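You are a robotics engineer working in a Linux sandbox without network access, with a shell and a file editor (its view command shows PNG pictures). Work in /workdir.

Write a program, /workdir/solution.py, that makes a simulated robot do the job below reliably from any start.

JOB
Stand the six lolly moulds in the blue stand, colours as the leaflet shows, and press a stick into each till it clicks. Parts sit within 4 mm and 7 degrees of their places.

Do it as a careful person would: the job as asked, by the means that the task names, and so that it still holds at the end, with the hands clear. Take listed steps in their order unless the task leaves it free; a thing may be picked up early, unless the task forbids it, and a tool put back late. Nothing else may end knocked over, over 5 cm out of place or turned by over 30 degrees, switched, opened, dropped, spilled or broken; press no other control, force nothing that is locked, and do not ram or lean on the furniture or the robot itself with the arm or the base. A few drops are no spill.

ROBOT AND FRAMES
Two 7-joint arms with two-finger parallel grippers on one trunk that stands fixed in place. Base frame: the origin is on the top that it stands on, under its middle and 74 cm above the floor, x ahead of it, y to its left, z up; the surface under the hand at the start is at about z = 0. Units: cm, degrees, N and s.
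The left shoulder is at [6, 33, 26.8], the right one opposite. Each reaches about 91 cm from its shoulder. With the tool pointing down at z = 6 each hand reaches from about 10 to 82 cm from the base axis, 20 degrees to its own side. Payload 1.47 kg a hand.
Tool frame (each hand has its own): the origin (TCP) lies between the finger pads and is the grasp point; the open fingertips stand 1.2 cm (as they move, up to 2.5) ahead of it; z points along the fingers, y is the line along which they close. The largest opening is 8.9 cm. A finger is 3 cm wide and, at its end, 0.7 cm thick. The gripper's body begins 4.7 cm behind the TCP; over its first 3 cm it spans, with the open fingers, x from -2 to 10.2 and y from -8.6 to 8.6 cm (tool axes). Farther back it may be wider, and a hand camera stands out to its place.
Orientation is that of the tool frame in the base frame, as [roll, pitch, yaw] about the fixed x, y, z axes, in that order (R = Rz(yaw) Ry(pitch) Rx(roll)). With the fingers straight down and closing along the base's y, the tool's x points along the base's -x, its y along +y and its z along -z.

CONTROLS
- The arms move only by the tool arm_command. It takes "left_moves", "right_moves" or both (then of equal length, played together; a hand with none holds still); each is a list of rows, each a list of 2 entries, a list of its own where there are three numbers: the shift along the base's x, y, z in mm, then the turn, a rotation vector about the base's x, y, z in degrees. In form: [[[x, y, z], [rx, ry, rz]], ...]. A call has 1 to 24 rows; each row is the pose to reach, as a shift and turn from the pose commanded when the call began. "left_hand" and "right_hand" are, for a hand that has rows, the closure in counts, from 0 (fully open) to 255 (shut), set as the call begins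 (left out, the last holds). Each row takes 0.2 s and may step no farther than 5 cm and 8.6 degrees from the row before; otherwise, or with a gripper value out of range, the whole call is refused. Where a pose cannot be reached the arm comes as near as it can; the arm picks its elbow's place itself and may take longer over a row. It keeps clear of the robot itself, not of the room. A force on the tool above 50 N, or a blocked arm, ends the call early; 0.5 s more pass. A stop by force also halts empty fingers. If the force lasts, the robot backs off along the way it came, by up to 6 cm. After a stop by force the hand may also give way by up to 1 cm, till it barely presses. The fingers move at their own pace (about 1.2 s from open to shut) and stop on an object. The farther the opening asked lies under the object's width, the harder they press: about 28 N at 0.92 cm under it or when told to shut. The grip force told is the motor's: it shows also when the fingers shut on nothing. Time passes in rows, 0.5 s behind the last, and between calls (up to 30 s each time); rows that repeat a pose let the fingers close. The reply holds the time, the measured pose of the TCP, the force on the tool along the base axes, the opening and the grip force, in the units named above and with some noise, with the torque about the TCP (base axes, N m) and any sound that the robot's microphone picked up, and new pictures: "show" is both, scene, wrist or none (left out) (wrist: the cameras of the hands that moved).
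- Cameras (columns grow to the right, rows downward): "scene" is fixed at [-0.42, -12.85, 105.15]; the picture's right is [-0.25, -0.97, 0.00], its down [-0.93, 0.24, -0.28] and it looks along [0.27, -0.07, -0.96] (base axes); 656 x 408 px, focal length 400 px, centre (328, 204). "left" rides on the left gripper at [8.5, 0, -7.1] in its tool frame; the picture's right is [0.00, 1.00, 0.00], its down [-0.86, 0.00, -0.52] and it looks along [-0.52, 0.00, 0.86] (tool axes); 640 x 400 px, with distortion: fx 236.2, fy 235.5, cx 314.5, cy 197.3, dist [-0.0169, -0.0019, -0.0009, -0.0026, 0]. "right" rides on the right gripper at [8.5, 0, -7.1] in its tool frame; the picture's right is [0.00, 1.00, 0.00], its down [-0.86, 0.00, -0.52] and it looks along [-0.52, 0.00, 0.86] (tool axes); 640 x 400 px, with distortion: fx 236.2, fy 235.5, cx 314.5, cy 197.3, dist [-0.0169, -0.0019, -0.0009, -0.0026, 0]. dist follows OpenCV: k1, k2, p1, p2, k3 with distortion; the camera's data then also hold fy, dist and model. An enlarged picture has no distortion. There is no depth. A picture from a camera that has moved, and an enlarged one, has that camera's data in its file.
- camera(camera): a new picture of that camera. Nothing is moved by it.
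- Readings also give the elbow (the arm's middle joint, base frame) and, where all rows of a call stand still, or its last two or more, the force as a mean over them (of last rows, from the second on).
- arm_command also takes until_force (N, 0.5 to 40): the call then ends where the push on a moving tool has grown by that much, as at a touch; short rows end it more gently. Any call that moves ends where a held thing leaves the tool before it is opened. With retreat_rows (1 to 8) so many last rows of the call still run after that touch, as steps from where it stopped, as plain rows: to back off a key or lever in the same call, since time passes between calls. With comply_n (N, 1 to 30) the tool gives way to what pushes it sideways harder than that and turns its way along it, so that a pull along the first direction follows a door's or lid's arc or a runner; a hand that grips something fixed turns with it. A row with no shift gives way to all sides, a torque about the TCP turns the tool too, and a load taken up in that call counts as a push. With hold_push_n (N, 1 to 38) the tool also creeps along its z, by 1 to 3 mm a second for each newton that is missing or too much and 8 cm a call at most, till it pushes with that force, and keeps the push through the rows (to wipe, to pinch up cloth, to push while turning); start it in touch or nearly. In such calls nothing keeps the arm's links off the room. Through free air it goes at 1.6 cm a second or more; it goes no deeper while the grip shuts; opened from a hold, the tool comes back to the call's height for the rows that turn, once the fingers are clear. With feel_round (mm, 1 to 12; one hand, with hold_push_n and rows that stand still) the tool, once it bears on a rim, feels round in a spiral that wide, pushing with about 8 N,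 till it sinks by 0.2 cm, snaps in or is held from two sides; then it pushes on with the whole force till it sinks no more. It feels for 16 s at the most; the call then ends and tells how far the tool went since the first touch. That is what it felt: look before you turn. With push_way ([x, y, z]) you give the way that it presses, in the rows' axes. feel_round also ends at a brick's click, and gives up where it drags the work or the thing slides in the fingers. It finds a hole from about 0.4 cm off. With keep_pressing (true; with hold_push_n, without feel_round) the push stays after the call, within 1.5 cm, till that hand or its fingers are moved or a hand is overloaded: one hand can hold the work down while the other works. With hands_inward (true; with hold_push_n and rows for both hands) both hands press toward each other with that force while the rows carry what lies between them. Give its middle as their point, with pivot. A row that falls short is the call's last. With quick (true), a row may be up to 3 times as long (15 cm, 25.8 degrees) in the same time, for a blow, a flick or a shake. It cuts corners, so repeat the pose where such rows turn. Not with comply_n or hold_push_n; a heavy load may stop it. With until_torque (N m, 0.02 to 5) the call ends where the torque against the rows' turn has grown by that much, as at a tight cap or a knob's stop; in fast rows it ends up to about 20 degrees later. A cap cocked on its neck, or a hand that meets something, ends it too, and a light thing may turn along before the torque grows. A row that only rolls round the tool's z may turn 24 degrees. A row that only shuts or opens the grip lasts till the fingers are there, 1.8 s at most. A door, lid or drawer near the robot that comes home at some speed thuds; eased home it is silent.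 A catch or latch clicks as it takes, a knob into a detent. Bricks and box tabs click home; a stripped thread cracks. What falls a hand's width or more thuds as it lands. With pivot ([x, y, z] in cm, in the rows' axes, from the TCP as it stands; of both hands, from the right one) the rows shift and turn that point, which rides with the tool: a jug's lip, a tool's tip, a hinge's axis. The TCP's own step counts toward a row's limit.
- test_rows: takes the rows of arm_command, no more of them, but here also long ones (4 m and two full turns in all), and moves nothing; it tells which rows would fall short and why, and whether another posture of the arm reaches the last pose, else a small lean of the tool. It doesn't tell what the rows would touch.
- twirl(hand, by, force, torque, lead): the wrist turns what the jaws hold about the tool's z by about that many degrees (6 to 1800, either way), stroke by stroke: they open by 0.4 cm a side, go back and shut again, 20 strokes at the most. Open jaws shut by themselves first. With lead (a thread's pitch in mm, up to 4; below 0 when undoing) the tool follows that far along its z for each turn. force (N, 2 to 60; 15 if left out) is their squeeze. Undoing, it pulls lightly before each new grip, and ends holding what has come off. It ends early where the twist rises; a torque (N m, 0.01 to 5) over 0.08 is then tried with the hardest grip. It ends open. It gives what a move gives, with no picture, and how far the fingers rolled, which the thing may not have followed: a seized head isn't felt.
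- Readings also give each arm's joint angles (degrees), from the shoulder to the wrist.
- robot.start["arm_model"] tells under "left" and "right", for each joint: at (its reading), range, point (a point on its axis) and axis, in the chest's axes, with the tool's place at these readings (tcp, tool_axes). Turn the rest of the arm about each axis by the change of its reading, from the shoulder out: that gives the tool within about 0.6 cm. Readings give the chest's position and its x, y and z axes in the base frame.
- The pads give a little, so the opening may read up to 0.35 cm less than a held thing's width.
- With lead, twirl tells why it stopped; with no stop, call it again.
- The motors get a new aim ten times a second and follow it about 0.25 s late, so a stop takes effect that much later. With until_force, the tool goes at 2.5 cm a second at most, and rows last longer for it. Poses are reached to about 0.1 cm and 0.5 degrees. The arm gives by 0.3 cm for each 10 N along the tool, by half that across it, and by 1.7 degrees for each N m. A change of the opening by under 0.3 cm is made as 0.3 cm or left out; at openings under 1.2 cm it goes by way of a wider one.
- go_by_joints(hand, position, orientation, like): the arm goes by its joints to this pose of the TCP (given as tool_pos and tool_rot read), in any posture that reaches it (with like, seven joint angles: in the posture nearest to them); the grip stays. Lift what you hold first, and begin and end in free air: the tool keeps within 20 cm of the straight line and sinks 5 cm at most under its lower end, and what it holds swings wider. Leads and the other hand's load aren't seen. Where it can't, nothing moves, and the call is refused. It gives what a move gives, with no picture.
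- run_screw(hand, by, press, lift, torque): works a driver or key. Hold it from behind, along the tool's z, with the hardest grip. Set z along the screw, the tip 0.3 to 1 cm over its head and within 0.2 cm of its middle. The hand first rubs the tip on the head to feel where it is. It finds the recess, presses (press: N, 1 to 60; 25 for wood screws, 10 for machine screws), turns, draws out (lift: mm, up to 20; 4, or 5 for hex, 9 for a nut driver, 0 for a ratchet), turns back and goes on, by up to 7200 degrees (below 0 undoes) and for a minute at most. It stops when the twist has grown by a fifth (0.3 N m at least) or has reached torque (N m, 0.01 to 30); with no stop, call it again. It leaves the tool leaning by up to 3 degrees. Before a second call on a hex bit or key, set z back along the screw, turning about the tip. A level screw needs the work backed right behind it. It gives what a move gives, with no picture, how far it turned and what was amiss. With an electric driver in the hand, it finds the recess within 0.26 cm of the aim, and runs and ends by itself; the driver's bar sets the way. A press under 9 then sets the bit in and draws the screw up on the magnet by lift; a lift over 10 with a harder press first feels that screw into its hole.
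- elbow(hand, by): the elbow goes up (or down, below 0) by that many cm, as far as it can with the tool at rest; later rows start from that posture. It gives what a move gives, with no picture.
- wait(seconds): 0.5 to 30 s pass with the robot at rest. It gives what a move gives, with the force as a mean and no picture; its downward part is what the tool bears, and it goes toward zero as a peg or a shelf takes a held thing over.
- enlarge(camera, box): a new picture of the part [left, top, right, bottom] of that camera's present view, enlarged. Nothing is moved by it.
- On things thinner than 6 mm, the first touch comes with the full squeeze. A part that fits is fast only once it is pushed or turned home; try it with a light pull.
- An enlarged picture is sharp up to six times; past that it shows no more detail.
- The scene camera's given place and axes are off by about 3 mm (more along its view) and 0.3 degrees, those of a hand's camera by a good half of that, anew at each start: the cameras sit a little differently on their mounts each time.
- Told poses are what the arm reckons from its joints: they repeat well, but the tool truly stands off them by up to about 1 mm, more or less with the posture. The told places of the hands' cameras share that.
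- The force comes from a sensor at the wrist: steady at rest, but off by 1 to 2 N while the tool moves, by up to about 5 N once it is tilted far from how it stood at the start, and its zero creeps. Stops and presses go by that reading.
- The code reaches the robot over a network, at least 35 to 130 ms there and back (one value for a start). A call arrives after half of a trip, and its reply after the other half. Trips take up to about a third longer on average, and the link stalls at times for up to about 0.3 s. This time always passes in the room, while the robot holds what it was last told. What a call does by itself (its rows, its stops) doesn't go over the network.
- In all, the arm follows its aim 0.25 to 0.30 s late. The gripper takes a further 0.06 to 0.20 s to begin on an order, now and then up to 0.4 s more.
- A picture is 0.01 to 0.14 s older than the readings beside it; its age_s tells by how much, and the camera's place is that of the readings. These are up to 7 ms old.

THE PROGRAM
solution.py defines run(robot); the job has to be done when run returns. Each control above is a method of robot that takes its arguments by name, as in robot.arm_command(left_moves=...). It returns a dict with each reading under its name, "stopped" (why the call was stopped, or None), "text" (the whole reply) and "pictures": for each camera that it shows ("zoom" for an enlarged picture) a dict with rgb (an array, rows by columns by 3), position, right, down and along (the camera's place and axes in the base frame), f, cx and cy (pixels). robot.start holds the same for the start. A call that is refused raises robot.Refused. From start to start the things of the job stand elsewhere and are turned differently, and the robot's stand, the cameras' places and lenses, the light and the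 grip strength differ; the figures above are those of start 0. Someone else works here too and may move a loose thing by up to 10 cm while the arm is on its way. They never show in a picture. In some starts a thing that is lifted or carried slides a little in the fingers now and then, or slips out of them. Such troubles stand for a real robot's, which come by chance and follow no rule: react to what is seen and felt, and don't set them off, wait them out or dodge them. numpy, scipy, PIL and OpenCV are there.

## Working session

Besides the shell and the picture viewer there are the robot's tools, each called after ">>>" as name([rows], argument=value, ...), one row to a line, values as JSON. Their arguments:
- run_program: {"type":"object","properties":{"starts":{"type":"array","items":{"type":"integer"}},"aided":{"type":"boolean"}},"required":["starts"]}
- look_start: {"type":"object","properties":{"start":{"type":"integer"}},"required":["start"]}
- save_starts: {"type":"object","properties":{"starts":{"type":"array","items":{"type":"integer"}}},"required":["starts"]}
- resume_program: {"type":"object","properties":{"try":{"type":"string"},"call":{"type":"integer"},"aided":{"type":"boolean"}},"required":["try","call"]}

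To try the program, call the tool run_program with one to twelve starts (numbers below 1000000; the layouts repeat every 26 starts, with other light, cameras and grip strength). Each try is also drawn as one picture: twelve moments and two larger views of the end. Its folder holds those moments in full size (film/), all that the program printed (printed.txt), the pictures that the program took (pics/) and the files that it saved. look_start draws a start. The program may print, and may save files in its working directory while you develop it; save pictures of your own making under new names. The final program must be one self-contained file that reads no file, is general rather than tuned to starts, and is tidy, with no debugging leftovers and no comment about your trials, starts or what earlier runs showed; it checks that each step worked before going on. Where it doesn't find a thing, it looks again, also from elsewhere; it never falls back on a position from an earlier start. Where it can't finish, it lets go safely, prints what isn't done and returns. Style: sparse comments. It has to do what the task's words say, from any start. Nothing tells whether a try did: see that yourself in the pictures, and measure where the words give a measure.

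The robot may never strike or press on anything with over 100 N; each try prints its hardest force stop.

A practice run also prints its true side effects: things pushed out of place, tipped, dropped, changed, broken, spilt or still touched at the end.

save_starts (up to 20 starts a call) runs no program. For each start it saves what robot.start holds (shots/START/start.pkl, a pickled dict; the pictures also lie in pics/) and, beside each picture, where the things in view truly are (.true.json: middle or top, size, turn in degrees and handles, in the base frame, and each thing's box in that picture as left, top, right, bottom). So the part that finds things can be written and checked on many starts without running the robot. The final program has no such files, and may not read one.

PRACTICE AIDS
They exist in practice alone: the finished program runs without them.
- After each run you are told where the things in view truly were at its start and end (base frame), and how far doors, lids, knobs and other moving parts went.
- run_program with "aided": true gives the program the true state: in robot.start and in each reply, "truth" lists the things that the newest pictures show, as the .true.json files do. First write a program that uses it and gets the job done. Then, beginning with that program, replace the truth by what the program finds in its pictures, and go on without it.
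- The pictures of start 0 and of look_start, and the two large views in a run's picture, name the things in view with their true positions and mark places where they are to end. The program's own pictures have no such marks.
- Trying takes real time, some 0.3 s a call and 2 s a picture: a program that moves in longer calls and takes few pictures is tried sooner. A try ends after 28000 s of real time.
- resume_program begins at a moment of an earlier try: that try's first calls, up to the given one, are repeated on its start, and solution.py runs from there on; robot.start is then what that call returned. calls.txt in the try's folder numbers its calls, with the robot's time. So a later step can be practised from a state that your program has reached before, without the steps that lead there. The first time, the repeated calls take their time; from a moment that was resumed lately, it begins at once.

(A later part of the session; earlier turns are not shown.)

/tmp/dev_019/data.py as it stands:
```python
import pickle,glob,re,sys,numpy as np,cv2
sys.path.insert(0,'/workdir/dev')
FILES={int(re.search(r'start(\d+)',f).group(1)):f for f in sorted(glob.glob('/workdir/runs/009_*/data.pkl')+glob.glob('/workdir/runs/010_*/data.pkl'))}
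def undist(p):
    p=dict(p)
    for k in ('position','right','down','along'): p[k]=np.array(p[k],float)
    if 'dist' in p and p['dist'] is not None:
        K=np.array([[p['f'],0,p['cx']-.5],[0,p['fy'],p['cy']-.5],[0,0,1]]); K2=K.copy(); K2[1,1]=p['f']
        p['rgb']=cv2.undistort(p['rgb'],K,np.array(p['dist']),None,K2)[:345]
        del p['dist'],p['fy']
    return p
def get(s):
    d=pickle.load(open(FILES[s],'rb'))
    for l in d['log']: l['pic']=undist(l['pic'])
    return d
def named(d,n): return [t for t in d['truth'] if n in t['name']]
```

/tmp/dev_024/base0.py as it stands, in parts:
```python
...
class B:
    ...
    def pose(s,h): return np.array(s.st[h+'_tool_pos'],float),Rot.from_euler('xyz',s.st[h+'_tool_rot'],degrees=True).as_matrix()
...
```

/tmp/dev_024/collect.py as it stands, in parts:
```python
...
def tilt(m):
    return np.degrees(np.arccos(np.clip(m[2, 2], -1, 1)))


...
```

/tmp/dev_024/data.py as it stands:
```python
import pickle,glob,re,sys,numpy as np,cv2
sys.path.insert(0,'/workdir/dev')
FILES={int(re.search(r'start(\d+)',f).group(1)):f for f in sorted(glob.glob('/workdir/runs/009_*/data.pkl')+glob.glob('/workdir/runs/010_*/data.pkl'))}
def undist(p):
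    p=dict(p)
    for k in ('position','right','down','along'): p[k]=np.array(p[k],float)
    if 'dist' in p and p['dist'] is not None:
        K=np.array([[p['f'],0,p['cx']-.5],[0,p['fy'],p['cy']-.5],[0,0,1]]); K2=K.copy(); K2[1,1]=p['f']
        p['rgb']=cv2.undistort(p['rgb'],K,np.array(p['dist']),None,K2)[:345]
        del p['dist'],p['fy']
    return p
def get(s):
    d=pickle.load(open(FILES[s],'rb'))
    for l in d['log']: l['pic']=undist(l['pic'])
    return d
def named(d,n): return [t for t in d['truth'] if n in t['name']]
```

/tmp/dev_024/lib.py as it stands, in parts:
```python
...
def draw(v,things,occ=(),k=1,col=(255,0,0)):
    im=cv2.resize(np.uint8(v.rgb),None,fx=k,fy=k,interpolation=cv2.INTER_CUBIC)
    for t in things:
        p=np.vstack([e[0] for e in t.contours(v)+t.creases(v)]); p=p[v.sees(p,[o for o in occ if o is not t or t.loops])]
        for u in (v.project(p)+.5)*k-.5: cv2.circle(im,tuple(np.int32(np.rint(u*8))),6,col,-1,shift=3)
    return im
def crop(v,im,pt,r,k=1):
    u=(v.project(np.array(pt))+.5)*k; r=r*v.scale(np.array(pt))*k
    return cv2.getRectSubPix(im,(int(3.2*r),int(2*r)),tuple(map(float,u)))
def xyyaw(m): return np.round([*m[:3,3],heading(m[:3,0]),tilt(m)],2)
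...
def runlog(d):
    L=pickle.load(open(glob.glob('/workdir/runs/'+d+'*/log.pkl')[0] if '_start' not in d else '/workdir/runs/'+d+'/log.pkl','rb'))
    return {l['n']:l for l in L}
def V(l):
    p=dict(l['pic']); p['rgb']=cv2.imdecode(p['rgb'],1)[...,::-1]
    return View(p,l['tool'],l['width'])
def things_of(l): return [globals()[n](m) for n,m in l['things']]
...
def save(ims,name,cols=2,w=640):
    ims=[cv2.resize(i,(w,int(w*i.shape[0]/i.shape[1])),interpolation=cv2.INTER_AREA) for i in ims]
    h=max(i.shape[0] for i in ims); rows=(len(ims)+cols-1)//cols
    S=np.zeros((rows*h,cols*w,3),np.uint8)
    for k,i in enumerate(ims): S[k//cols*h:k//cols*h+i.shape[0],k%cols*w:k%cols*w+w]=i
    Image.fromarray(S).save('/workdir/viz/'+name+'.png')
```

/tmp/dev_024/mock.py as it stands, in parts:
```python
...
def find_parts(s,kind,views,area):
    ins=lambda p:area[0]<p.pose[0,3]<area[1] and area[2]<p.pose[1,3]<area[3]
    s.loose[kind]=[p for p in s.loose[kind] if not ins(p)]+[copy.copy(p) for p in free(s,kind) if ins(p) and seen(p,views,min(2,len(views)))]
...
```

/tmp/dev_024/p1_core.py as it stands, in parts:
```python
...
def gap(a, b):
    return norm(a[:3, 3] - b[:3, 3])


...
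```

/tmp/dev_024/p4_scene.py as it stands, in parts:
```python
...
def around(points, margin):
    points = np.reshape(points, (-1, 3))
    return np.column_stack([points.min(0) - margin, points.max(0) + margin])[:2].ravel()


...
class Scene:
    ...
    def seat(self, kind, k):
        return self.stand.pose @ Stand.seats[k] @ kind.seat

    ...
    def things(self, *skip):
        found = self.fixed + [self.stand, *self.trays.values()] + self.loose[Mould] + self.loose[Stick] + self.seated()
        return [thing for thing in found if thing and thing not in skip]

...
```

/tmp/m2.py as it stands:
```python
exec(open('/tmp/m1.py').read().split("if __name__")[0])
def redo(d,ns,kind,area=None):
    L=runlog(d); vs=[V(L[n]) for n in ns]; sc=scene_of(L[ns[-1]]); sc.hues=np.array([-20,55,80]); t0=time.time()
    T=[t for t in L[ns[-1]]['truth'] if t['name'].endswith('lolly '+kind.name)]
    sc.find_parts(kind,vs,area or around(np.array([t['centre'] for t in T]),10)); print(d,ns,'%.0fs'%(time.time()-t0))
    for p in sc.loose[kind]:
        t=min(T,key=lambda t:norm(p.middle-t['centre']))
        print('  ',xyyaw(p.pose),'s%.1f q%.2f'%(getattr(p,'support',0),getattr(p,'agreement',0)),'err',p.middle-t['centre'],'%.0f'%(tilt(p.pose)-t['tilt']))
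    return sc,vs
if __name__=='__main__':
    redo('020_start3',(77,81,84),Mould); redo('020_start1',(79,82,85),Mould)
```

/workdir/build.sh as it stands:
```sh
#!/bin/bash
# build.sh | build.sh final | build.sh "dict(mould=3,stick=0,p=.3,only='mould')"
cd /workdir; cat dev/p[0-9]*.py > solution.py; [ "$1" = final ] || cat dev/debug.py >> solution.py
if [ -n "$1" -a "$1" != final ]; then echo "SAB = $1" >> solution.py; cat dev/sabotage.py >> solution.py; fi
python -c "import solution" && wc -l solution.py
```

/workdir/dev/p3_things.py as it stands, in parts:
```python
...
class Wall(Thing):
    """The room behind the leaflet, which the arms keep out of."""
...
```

```bash
cd /workdir && cat dev/debug.py; cat dev/sabotage.py
```

```text
# ---- development logging
import pickle as _pk, time as _tm, traceback as _tb
np.set_printoptions(precision=2, suppress=True, linewidth=200)

_LOG, _M = [], []
def _f(m): return '(%.2f %.2f %.2f y%.0f t%.1f)' % (*m[:3, 3], heading(m[:3, 0]), tilt(m))
def _wrap(owner, name, after):
    get, put = (owner.get, owner.__setitem__) if isinstance(owner, dict) else (lambda n: getattr(owner, n), lambda n, v: setattr(owner, n, v))
    fn = get(name)
    def w(*a, **k):
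        r = fn(*a, **k); after(r, *a, **k); return r
    put(name, w)
class _Spy:
    def __init__(s, r): s.r, s.n, s.start, s.Refused, s.truth, s.pics = r, 0, r.start, r.Refused, [], 0
    def __getattr__(s, name):
        def call(**k):
            if s.n > 1400: raise RuntimeError('too many calls')
            r = getattr(s.r, name)(**k); s.n += 1
            if name == 'enlarge': s.truth = r.get('truth', []); s.pics += 1
            if name == 'test_rows' and 'short' in r['text']: print('   #%d' % s.n, re.sub(r'(, \d+)+ ', '.. ', r['text'])[:130]); _M.append('#%d %s %s' % (s.n, r['text'], np.array(list(k.values())[0]).round().tolist()))
            if name == 'go_by_joints': h = k['hand']; _M.append('#%d elbow %s %s j%s like %s from %s clock %s %s' % (s.n, h, r[h + '_tool_pos'], [round(a) for a in r[h + '_joint angles']], np.round(k['like']), np.round(k['position'], 2), r['clock'], r['stopped']))
            if name == 'arm_command':
                h = 'left' if 'left_moves' in k else 'right'
                _M.append('#%d %s %d %s %s j%s el%s w%s F%s' % (s.n, h, len(k[h + '_moves']), r[h + '_tool_pos'], r[h + '_tool_rot'], [round(a) for a in r[h + '_joint angles']], [round(a) for a in r[h + '_elbow']], r[h + '_width'], r[h + '_contact_force']))
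                heard = [l for l in r['text'].splitlines() if l.startswith('heard')]
                if r['stopped'] or heard: print("   #%d" % s.n, h, "uf", k.get("until_force"), re.sub(r"stopped in |\(.*?\)|the force on the tool changed.*|the commanded.*", "", str(r["stopped"]))[:60], heard, r[h + '_tool_pos'], r[h + '_contact_force'], 'w', r[h + '_width'])
            return r
        return call
def _true(part):
    c = apply(part.pose, (0, 0, -.85) if isinstance(part, Stick) else (0, 0, 4))
    T = [t for t in _S.truth if t['name'].endswith('lolly ' + part.name)]
    if not T: return ''
    t = min(T, key=lambda t: norm(c - t['centre'])); return 'err %s t%.1f' % (c - t['centre'], tilt(part.pose) - t['tilt'])
def _look(v, arm, *a):
    _LOG.append(dict(n=_S.n, pic=dict(rgb=np.uint8(v.rgb), f=v.focal, cx=v.centre[0] + .5, cy=v.centre[1] + .5, position=v.eye, right=v.axes[:, 0], down=v.axes[:, 1], along=v.axes[:, 2]),
                     tool=v.tool, width=arm.width, hand=arm.name, truth=_S.truth, things=[(type(t).__name__, t.pose.copy()) for t in _J.scene.things()],
                     arms=[(a.tool, a.width, a.part and type(a.part).__name__, a.in_hand) for a in _J.arms]))
_wrap(Arm, 'look', _look)
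_Q = []
_wrap(globals(), 'refine', lambda r, t, *a, **k: _Q.append('%s%.2f' % (type(t).__name__[:2], r)))
def _q():
    s = ' '.join(_Q[-6:]); _Q.clear(); return s
_wrap(Scene, 'find_parts', lambda r, s, kind, v, area: (_Q.clear(), print('#%d found' % _S.n, kind.name, area, *['\n     %s s%.1f q%.2f %s' % (_f(p.pose), p.support, p.agreement, p.shade or '') for p in s.loose[kind]])))
_wrap(Scene, 'follow_part', lambda r, s, p, v: print('#%d follow' % _S.n, p.name, r, _f(p.pose), _true(p), 'sup %.1f left %.1f' % (s.evidence(type(p), [v], p).support(p), s.evidence(type(p), [v]).left_over(Region(p.middle, 11, 7))), _q()))
_wrap(Scene, 'follow_stand', lambda r, s, *a: print('#%d stand' % _S.n, r, _f(s.stand.pose), _q()))
_wrap(Job, 'fit_held', lambda r, j, arm, *a: print('#%d held' % _S.n, arm.name, arm.grasp.site, 'd', (arm.in_hand @ arm.grasp.settled)[:3, 3], Rotation.from_matrix((arm.in_hand @ arm.grasp.settled)[:3, :3]).as_rotvec(degrees=True).round(1), _true(arm.part), len(_Q), _q()))
_wrap(Job, 'close_on', lambda r, j, arm, p, g, b: print('#%d closed' % _S.n, arm.name, g.site, g.width, 'open %.1f' % g.opening, 'cost %.2f' % g.cost, 'room %.2f' % j.room(p, g, j.obstacles(p)), 'w', arm.width, _f(arm.tool), 'j', arm.joints.astype(int).tolist()))
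_wrap(Job, 'aim_at', lambda r, j, arm, k: print('#%d aim' % _S.n, k, _f(r), _q()))
_wrap(Job, 'do_step', lambda r, j, kind, k: print('#%d ======== done' % _S.n, kind.name, k, k in j.scene.done[kind], 'clock', j.arms[0].readings['clock']))
_wrap(Scene, 'seen_in_seat', lambda r, s, kind, k, *a: print('#%d seat' % _S.n, kind.name, k, r and (inv(s.seat(kind, k)) @ r.pose)[:3, 3], r and _true(r), _q()))
_init = Job.__init__
def _i(j, robot):
    global _J; _J = j; _init(j, robot)
Job.__init__ = _i
_run = run
def run(robot):
    global _S; _S = _Spy(robot); t = _tm.process_time()
    import io, contextlib
    out = io.StringIO()
    with contextlib.redirect_stdout(out):
        try: _run(_S)
        except Exception: print('CRASH', _tb.format_exc())
    open('log.txt', 'w').write(out.getvalue()); open('moves.txt', 'w').write('\n'.join(_M))
    print(*[l[:70] for l in out.getvalue().splitlines() if l.startswith(('Setb', 'A stick', 'Not', 'CRASH'))][:6], 'cpu %.0f pics %d' % (_tm.process_time() - t, _S.pics), sep='\n')
    for l in _LOG: l['pic']['rgb'] = cv2.imencode('.jpg', l['pic']['rgb'][..., ::-1], [cv2.IMWRITE_JPEG_QUALITY, 98, cv2.IMWRITE_JPEG_SAMPLING_FACTOR, cv2.IMWRITE_JPEG_SAMPLING_FACTOR_444])[1]
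    _pk.dump(_LOG, open('log.pkl', 'wb'))


# ---- development: let go of parts on purpose to practise the recovery
_rng = np.random.default_rng(); _play = Arm.play; _left = dict(SAB)
def _sab(arm, poses, width=None, loaded=False, **o):
    if arm.part and not _J.other(arm).part and not o and width is None and len(poses) > 5 and _left.get(arm.part.name, 0) > 0 and _rng.random() < SAB['p']:
        _left[arm.part.name] -= 1
        i = _rng.integers(len(poses) // 2, len(poses)); shut = arm.grasp.width - arm.part.pinch
        if r := _play(arm, poses[:i]): return r
        print('#%d DROP' % _S.n, arm.part.name, arm.load()[0].middle)
        _play(arm, poses[i:i + 3], width=arm.width + 1.5); _play(arm, [arm.aim], width=shut, loaded=True)
        if not arm.holds(): return 'dropped on purpose'
        return _play(arm, poses[i + 3:])
    return _play(arm, poses, width, loaded, **o)
Arm.play = _sab
if SAB.get('only'):
    _todo = Job.todo
    Job.todo = lambda j: [s for s in _todo(j) if s[0].name == SAB['only']]
```

```bash
cd /workdir && sed -n 73,150p runs/024_start8/log.txt | grep -E "found|Setback|DROP" | cut -c1-120 | head -30; python - <<'E'
exec(open('dev/lib.py').read())
L=runlog('024_start8'); print([n for n in L if 190<n<345])
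E
```

```text
#194 DROP mould [ 33.24 -28.52  16.81]
Setback: dropped on purpose.
#206 found mould [ 21.3   50.16 -50.73 -22.02] 
Setback: the mould no longer lies as it did.
#219 found mould [ 20.76  50.16 -50.84 -18.18] 
Setback: the mould no longer lies as it did.
#232 found mould [ 20.49  50.15 -50.82 -17.13] 
Setback: the mould no longer lies as it did.
#247 found mould [ 20.15  50.08 -50.85 -17.  ] 
Setback: the mould no longer lies as it did.
#260 found mould [ 20.24  50.17 -50.87 -17.03] 
Setback: the mould no longer lies as it did.
#273 found mould [ 20.21  49.86 -50.45 -17.04] 
#280 DROP mould [ 32.86 -29.01  17.15]
Setback: dropped on purpose.
#292 found mould [ 20.82  50.14 -50.53 -17.05] 
Setback: there is no way to take a mould.
#345 found mould [ 17.4   41.4  -34.85 -10.85] 
Setback: there is no room for the fingers at the mould.
#357 found mould [ 17.83  41.83 -34.56 -10.56] 
Setback: there is no way to take a mould.
#366 found mould [ 17.87  41.87 -34.93 -10.93] 
Setback: there is no way to take a mould.
#375 found mould [ 17.63  41.63 -34.83 -10.83] 
Setback: the mould no longer lies as it did.
[200, 203, 206, 210, 213, 216, 219, 222, 226, 229, 232, 237, 241, 244, 247, 250, 254, 257, 260, 264, 267, 270, 273, 276, 286, 289, 292, 295, 304, 318, 330, 336, 339, 342]
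```

```bash
cd /workdir && cat > /tmp/t1.py <<'E'
exec(open('/tmp/m2.py').read().split("if __name__")[0])
redo('024_start8',(200,203,206),Mould,(21.3,50.16,-50.73,-22.02))
redo('024_start8',(286,289,292),Mould,(20.8,50.16,-50.73,-17.02))
redo('024_start8',(336,339,342),Mould,(17.4,41.4,-34.85,-10.85))
redo('020_start3',(77,81,84),Mould); redo('020_start1',(79,82,85),Mould)
E
python /tmp/t1.py
```

```text
Traceback (most recent call last):
  File "/tmp/t1.py", line 1, in <module>
    exec(open('/tmp/m2.py').read().split("if __name__")[0])
    ~~~~^^^^^^^^^^^^^^^^^^^^^^^^^^^^^^^^^^^^^^^^^^^^^^^^^^^
  File "<string>", line 1
    exec(open('/tmp/m1.py').read().split("
                                         ^
SyntaxError: unterminated string literal (detected at line 1)
```

```bash
cd /workdir && cat > dev/redo.py <<'E'
exec(open('/workdir/dev/lib.py').read())
def scene_of(l):
    sc=Scene()
    for t in things_of(l):
        if isinstance(t,Leaflet): sc.leaflet=t; sc.fixed+=[t,Wall(t.pose)]
        elif isinstance(t,Stand): sc.stand=t
        elif isinstance(t,StickTray): sc.trays[Stick]=t
        elif isinstance(t,Tray): sc.trays[Mould]=t
    for t in things_of(l):
        if isinstance(t,Part):
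            k=[k for k in range(6) if gap(sc.seat(type(t),k),t.pose)<1e-3]
            (sc.done[type(t)].add(k[0]) if k else sc.loose[type(t)].append(t))
    return sc
def redo(d,ns,kind,area=None):
    L=runlog(d); vs=[V(L[n]) for n in ns]; sc=scene_of(L[ns[-1]]); sc.hues=np.array([-20,55,80]); t0=time.time()
    T=[t for t in L[ns[-1]]['truth'] or [] if t['name'].endswith('lolly '+kind.name)]
    sc.find_parts(kind,vs,area or around(np.array([t['centre'] for t in T]),10)); print(d,ns,'%.0fs'%(time.time()-t0))
    for p in sc.loose[kind]:
        t=T and min(T,key=lambda t:norm(p.middle-t['centre']))
        print('  ',xyyaw(p.pose),'s%.1f q%.2f'%(getattr(p,'support',0),getattr(p,'agreement',0)),*(('err',p.middle-t['centre'],'%.0f'%(tilt(p.pose)-t['tilt'])) if t else ()))
    return sc,vs
E
sed -i "1s#.*#exec(open('/workdir/dev/redo.py').read())#" /tmp/t1.py; python /tmp/t1.py
```

```text
024_start8 (200, 203, 206) 13s
   [ 38.22 -35.03   1.52 -96.79  78.7 ] s17.3 q0.46 err [-0.05 -0.05  0.3 ] -9
   [ 32.91 -30.15   8.77 102.67   0.11] s9.1 q0.50 err [ 0.02 -0.05 -0.03] 0
024_start8 (286, 289, 292) 15s
   [ 38.24 -34.76   2.17 -82.24  90.34] s18.3 q0.50 err [-0.04  0.14  0.15] 2
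   [ 29.13 -24.37  11.36 102.4  154.28] s13.6 q0.45 err [ 0.06 -0.04  0.05] 0
024_start8 (336, 339, 342) 9s
   [ 29.05 -24.35  11.33 -76.72 154.28] s21.7 q0.53 err [ 0.   -0.03  0.03] 0
020_start3 (77, 81, 84) 20s
   [ 29.77 -21.64   3.46 162.41   0.1 ] s21.5 q0.47 err [ 0.07 -0.03 -0.14] 0
   [43.2   7.35  0.31 85.92  0.17] s17.3 q0.44 err [ 0.09 -0.04 -0.19] 0
   [42.58 -0.1   0.34 85.02  0.08] s13.4 q0.42 err [ 0.08 -0.01 -0.16] 0
   [ 36.84  -0.52   0.36 -76.36   0.15] s12.8 q0.41 err [ 0.03  0.07 -0.14] 0
   [29.3  -6.12  0.31 53.37  0.19] s9.4 q0.39 err [ 0.01 -0.01 -0.19] 0
   [42.   -7.58  0.28 85.03  0.09] s9.2 q0.39 err [ 0.09  0.02 -0.22] 0
020_start1 (79, 82, 85) 8s
   [ 42.22 -20.87   7.64   4.08 133.69] s29.5 q0.39 err [ 0.1  -0.67 -0.12] 46
```

```bash
cd /workdir && grep -A3 "#85 found" runs/020_start1/log.txt; cat > /tmp/t1.py <<'E'
exec(open('/workdir/dev/redo.py').read())
sc,vs=redo('020_start1',(79,82,85),Mould)
print([t for t in runlog('020_start1')[85]['truth'] if t['name'].endswith('mould')][:8])
ims=[]
for v in vs:
    ims.append(crop(v,draw(v,sc.loose[Mould],sc.things(),2),sc.loose[Mould][0].middle,7,2))
save(ims,'a',3,450)
E
python /tmp/t1.py | cut -c1-1500
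```

```text
#85 found mould [ 31.39  55.39 -41.97 -17.97] 
     (44.07 6.18 0.64 y80 t0.1) s17.7 q0.50 -17.888683 
     (27.84 -2.89 0.60 y42 t0.2) s16.0 q0.44 -17.383125 
     (35.58 -6.72 0.63 y55 t0.0) s14.4 q0.48 56.977898 
020_start1 (79, 82, 85) 8s
   [ 42.22 -20.87   7.64   4.08 133.69] s29.5 q0.39 err [ 0.1  -0.67 -0.12] 46
[{'name': 'carrot lolly mould', 'centre': [42.1, -23.1, 5.0], 'size': [4.4, 3.1, 8.0], 'yaw': 4.0, 'tilt': 88, 'foot_top_z': [3.3, 6.7]}, {'name': 'mango lolly mould', 'centre': [40.4, -10.7, 4.5], 'size': [4.4, 3.1, 8.0], 'yaw': -95.0, 'tilt': 0, 'foot_top_z': [0.5, 8.5]}, {'name': 'berry lolly mould', 'centre': [44.0, 6.1, 4.5], 'size': [4.4, 3.1, 8.0], 'yaw': -100.0, 'tilt': 0, 'foot_top_z': [0.5, 8.5]}, {'name': 'carrot lolly mould', 'centre': [35.5, -6.8, 4.5], 'size': [4.4, 3.1, 8.0], 'yaw': -125.0, 'tilt': 0, 'foot_top_z': [0.5, 8.5]}, {'name': 'mango lolly mould', 'centre': [37.3, 5.3, 4.5], 'size': [4.4, 3.1, 8.0], 'yaw': -31.0, 'tilt': 0, 'foot_top_z': [0.5, 8.5]}, {'name': 'berry lolly mould', 'centre': [27.8, -2.9, 4.5], 'size': [4.4, 3.1, 8.0], 'yaw': 42.0, 'tilt': 0, 'foot_top_z': [0.5, 8.5]}]
```

View /workdir/viz/a.png

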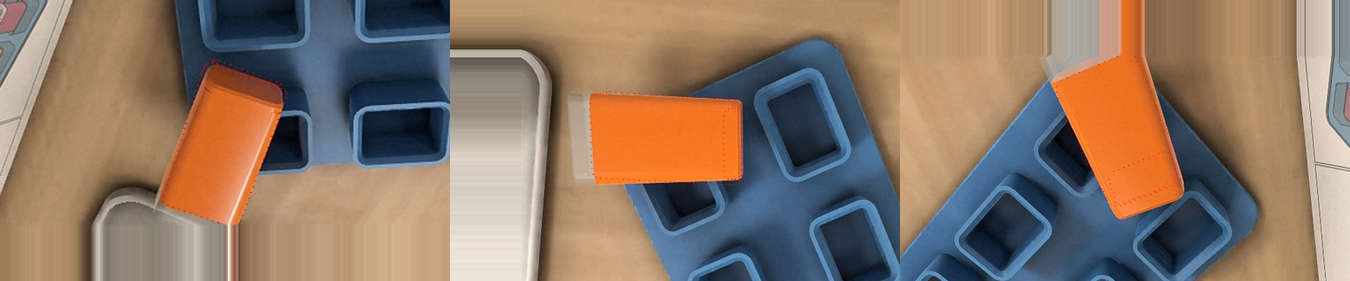

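```bash
cd /workdir && grep -A7 "#85 found" runs/020_start1/log.txt | tail -4; cat > /tmp/t1.py <<'E'
exec(open('/workdir/dev/redo.py').read())
_r=refine
def refine(t,*a,**k):
    p=t.pose.copy(); r=_r(t,*a,**k)
    if isinstance(t,Mould): print(xyyaw(p),'->',xyyaw(t.pose),'%.2f'%r)
    return r
sc,vs=redo('020_start1',(79,82,85),Mould,(31.39,55.39,-41.97,-17.97))
E
python /tmp/t1.py | cut -c1-150
```

```text
     (40.42 -10.65 0.61 y85 t0.0) s10.1 q0.50 78.94001 
     (37.41 5.31 0.55 y-31 t0.1) s8.1 q0.43 77.36726 
     (42.31 -26.74 3.73 y-151 t71.0) s29.5 q0.42 55.310135
#88 follow mould False (42.31 -26.74 3.73 y-151 t71.0) err [0.1  0.14 0.04] t-17.0 sup 16.2 left 4.2 Mo0.20
[ 42.64 -22.17   0.25 110.     0.  ] -> [ 42.24 -22.56   0.42 120.27   0.04] 0.17
[ 42.64 -24.87   0.25 150.     0.  ] -> [ 42.14 -25.29   0.19 144.56   0.04] 0.16
[ 42.64 -25.32   0.25   0.     0.  ] -> [ 42.37 -25.56  -0.28   1.05   0.09] 0.24
[ 42.64 -21.72   0.25 140.     0.  ] -> [ 42.19 -22.57   0.31 124.14   0.07] 0.18
[ 42.64 -25.32   0.25  60.     0.  ] -> [ 42.47 -25.68   0.42  68.2    0.05] 0.17
[ 41.74 -27.57   1.52 170.    70.  ] -> [  42.28  -27.48    2.59 -176.07   68.23] 0.39
[ 42.64 -27.12   1.26 180.    50.  ] -> [  42.29  -27.43    2.54 -176.28   65.29] 0.39
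[ 41.29 -27.57   1.26 170.    50.  ] -> [  42.26  -27.5     2.33 -176.19   65.38] 0.38
[ 41.29 -27.57   1.26 170.    50.  ] -> [  42.26  -27.5     2.33 -176.19   65.38] 0.38
[ 43.54 -20.37   1.26 -20.    50.  ] -> [ 41.86 -19.66   2.01   3.52  57.65] 0.26
[ 42.54 -23.59   3.55 130.     0.  ] -> [ 42.24 -23.55   3.59 150.07   0.08] 0.15
[ 42.54 -23.59   3.55 130.     0.  ] -> [ 42.24 -23.55   3.59 150.07   0.08] 0.15
[ 42.99 -24.04   3.55 100.     0.  ] -> [ 42.89 -23.51   3.64  94.4    0.14] 0.22
[ 42.99 -24.04   3.55 100.     0.  ] -> [ 42.89 -23.51   3.64  94.4    0.14] 0.22
[ 42.54 -23.14   3.55 160.     0.  ] -> [  42.36  -22.88    3.56 -174.82    0.17] 0.16
[ 42.09 -20.44   4.    14.51  75.  ] -> [ 42.1  -19.84   4.44   5.16  85.32] 0.30
[ 42.09 -20.44   3.9   90.    75.  ] -> [ 42.48 -19.77   5.02 154.93  80.78] 0.32
[ 40.74 -27.19   1.91 -65.26  45.  ] -> [ 41.61 -26.6    2.77 -48.52  44.62] 0.24
[ 41.64 -26.74   2.97 -60.89  30.  ] -> [ 41.83 -26.93   3.48 -53.44  36.16] 0.21
[ 41.64 -26.74   2.97 -60.89  30.  ] -> [ 41.83 -26.93   3.48 -53.44  36.16] 0.21
[ 42.99 -21.79  10.06 -10.   140.  ] -> [ 42.36 -20.96   7.84   4.98 134.16] 0.38
[ 42.54 -20.89  10.06   0.   140.  ] -> [ 42.71 -20.65   9.27   1.23 128.73] 0.35
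[ 42.54 -20.89  10.06   0.   140.  ] -> [ 42.71 -20.65   9.27   1.23 128.73] 0.35
[ 42.54 -20.89  10.06   0.   140.  ] -> [ 42.71 -20.65   9.27   1.23 128.73] 0.35
[ 42.54 -21.79   7.38 -90.   140.  ] -> [  42.29  -20.67    7.6  -129.08  128.15] 0.33
[  42.28  -27.48    2.59 -176.07   68.23] -> [  42.38  -26.76    3.52 -176.34   65.39] 0.43
[  41.99  -20.8     5.26 -176.07  111.77] -> [  41.89  -19.9     5.71 -175.15  102.23] 0.41
[ 42.28 -27.48   2.59 -77.21  68.23] -> [  42.29  -26.81    3.49 -151.64   71.44] 0.40
[ 41.99 -20.8    5.26 102.79 111.77] -> [ 41.7  -19.76   5.62  34.93 106.47] 0.36
[ 42.64 -22.17   0.25 110.     0.  ] -> [ 42.24 -22.56   0.42 120.27   0.04] 0.17
[ 42.64 -24.87   0.25 150.     0.  ] -> [ 42.14 -25.29   0.19 144.56   0.04] 0.16
[ 42.64 -25.32   0.25   0.     0.  ] -> [ 42.37 -25.56  -0.28   1.05   0.09] 0.24
[ 42.64 -21.72   0.25 140.     0.  ] -> [ 42.19 -22.57   0.31 124.14   0.07] 0.18
[ 42.64 -25.32   0.25  60.     0.  ] -> [ 42.47 -25.68   0.42  68.2    0.05] 0.17
[ 41.74 -27.57   1.52 170.    70.  ] -> [  42.28  -27.48    2.59 -176.07   68.23] 0.39
[ 42.64 -27.12   1.26 180.    50.  ] -> [  42.29  -27.43    2.54 -176.28   65.29] 0.39
[ 41.29 -27.57   1.26 170.    50.  ] -> [  42.26  -27.5     2.33 -176.19   65.38] 0.38
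[ 41.29 -27.57   1.26 170.    50.  ] -> [  42.26  -27.5     2.33 -176.19   65.38] 0.38
[ 43.54 -20.37   1.26 -20.    50.  ] -> [ 41.86 -19.66   2.01   3.52  57.65] 0.26
[ 42.54 -23.59   3.55 130.     0.  ] -> [ 42.24 -23.55   3.59 150.07   0.08] 0.15
[ 42.54 -23.59   3.55 130.     0.  ] -> [ 42.24 -23.55   3.59 150.07   0.08] 0.15
[ 42.99 -24.04   3.55 100.     0.  ] -> [ 42.89 -23.51   3.64  94.4    0.14] 0.22
[ 42.99 -24.04   3.55 100.     0.  ] -> [ 42.89 -23.51   3.64  94.4    0.14] 0.22
[ 42.54 -23.14   3.55 160.     0.  ] -> [  42.36  -22.88    3.56 -174.82    0.17] 0.16
[ 42.09 -20.44   4.    14.51  75.  ] -> [ 42.1  -19.84   4.44   5.16  85.32] 0.30
[ 42.09 -20.44   3.9   90.    75.  ] -> [ 42.48 -19.77   5.02 154.93  80.78] 0.32
[ 40.74 -27.19   1.91 -65.26  45.  ] -> [ 41.61 -26.6    2.77 -48.52  44.62] 0.24
[ 41.64 -26.74   2.97 -60.89  30.  ] -> [ 41.83 -26.93   3.48 -53.44  36.16] 0.21
[ 41.64 -26.74   2.97 -60.89  30.  ] -> [ 41.83 -26.93   3.48 -53.44  36.16] 0.21
[ 42.99 -21.79  10.06 -10.   140.  ] -> [ 42.36 -20.96   7.84   4.98 134.16] 0.38
[ 42.54 -20.89  10.06   0.   140.  ] -> [ 42.71 -20.65   9.27   1.23 128.73] 0.35
[ 42.54 -20.89  10.06   0.   140.  ] -> [ 42.71 -20.65   9.27   1.23 128.73] 0.35
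[ 42.54 -20.89  10.06   0.   140.  ] -> [ 42.71 -20.65   9.27   1.23 128.73] 0.35
[ 42.54 -21.79   7.38 -90.   140.  ] -> [  42.29  -20.67    7.6  -129.08  128.15] 0.33
020_start1 (79, 82, 85) 9s
   [44.07  6.18  0.64 80.24  0.08] s0.0 q0.00 err [0.06 0.08 0.14] 0
   [27.84 -2.89  0.6  41.55  0.21] s0.0 q0.00 err [0.05 0.03 0.1 ] 0
   [35.58 -6.72  0.63 54.64  0.05] s0.0 q0.00 err [0.07 0.08 0.13] 0
   [ 40.42 -10.65   0.61  85.05   0.03] s0.0 q0.00 err [0.02 0.06 0.11] 0
   [ 37.41   5.31   0.55 -31.02   0.12] s0.0 q0.00 err [0.1  0.01 0.05] 0
   [  42.38  -26.76    3.52 -176.34   65.39] s29.6 q0.43 err [ 0.08 -0.03  0.19] -23
```

```bash
cd /workdir && ./build.sh
```

```text
1808 solution.py
```

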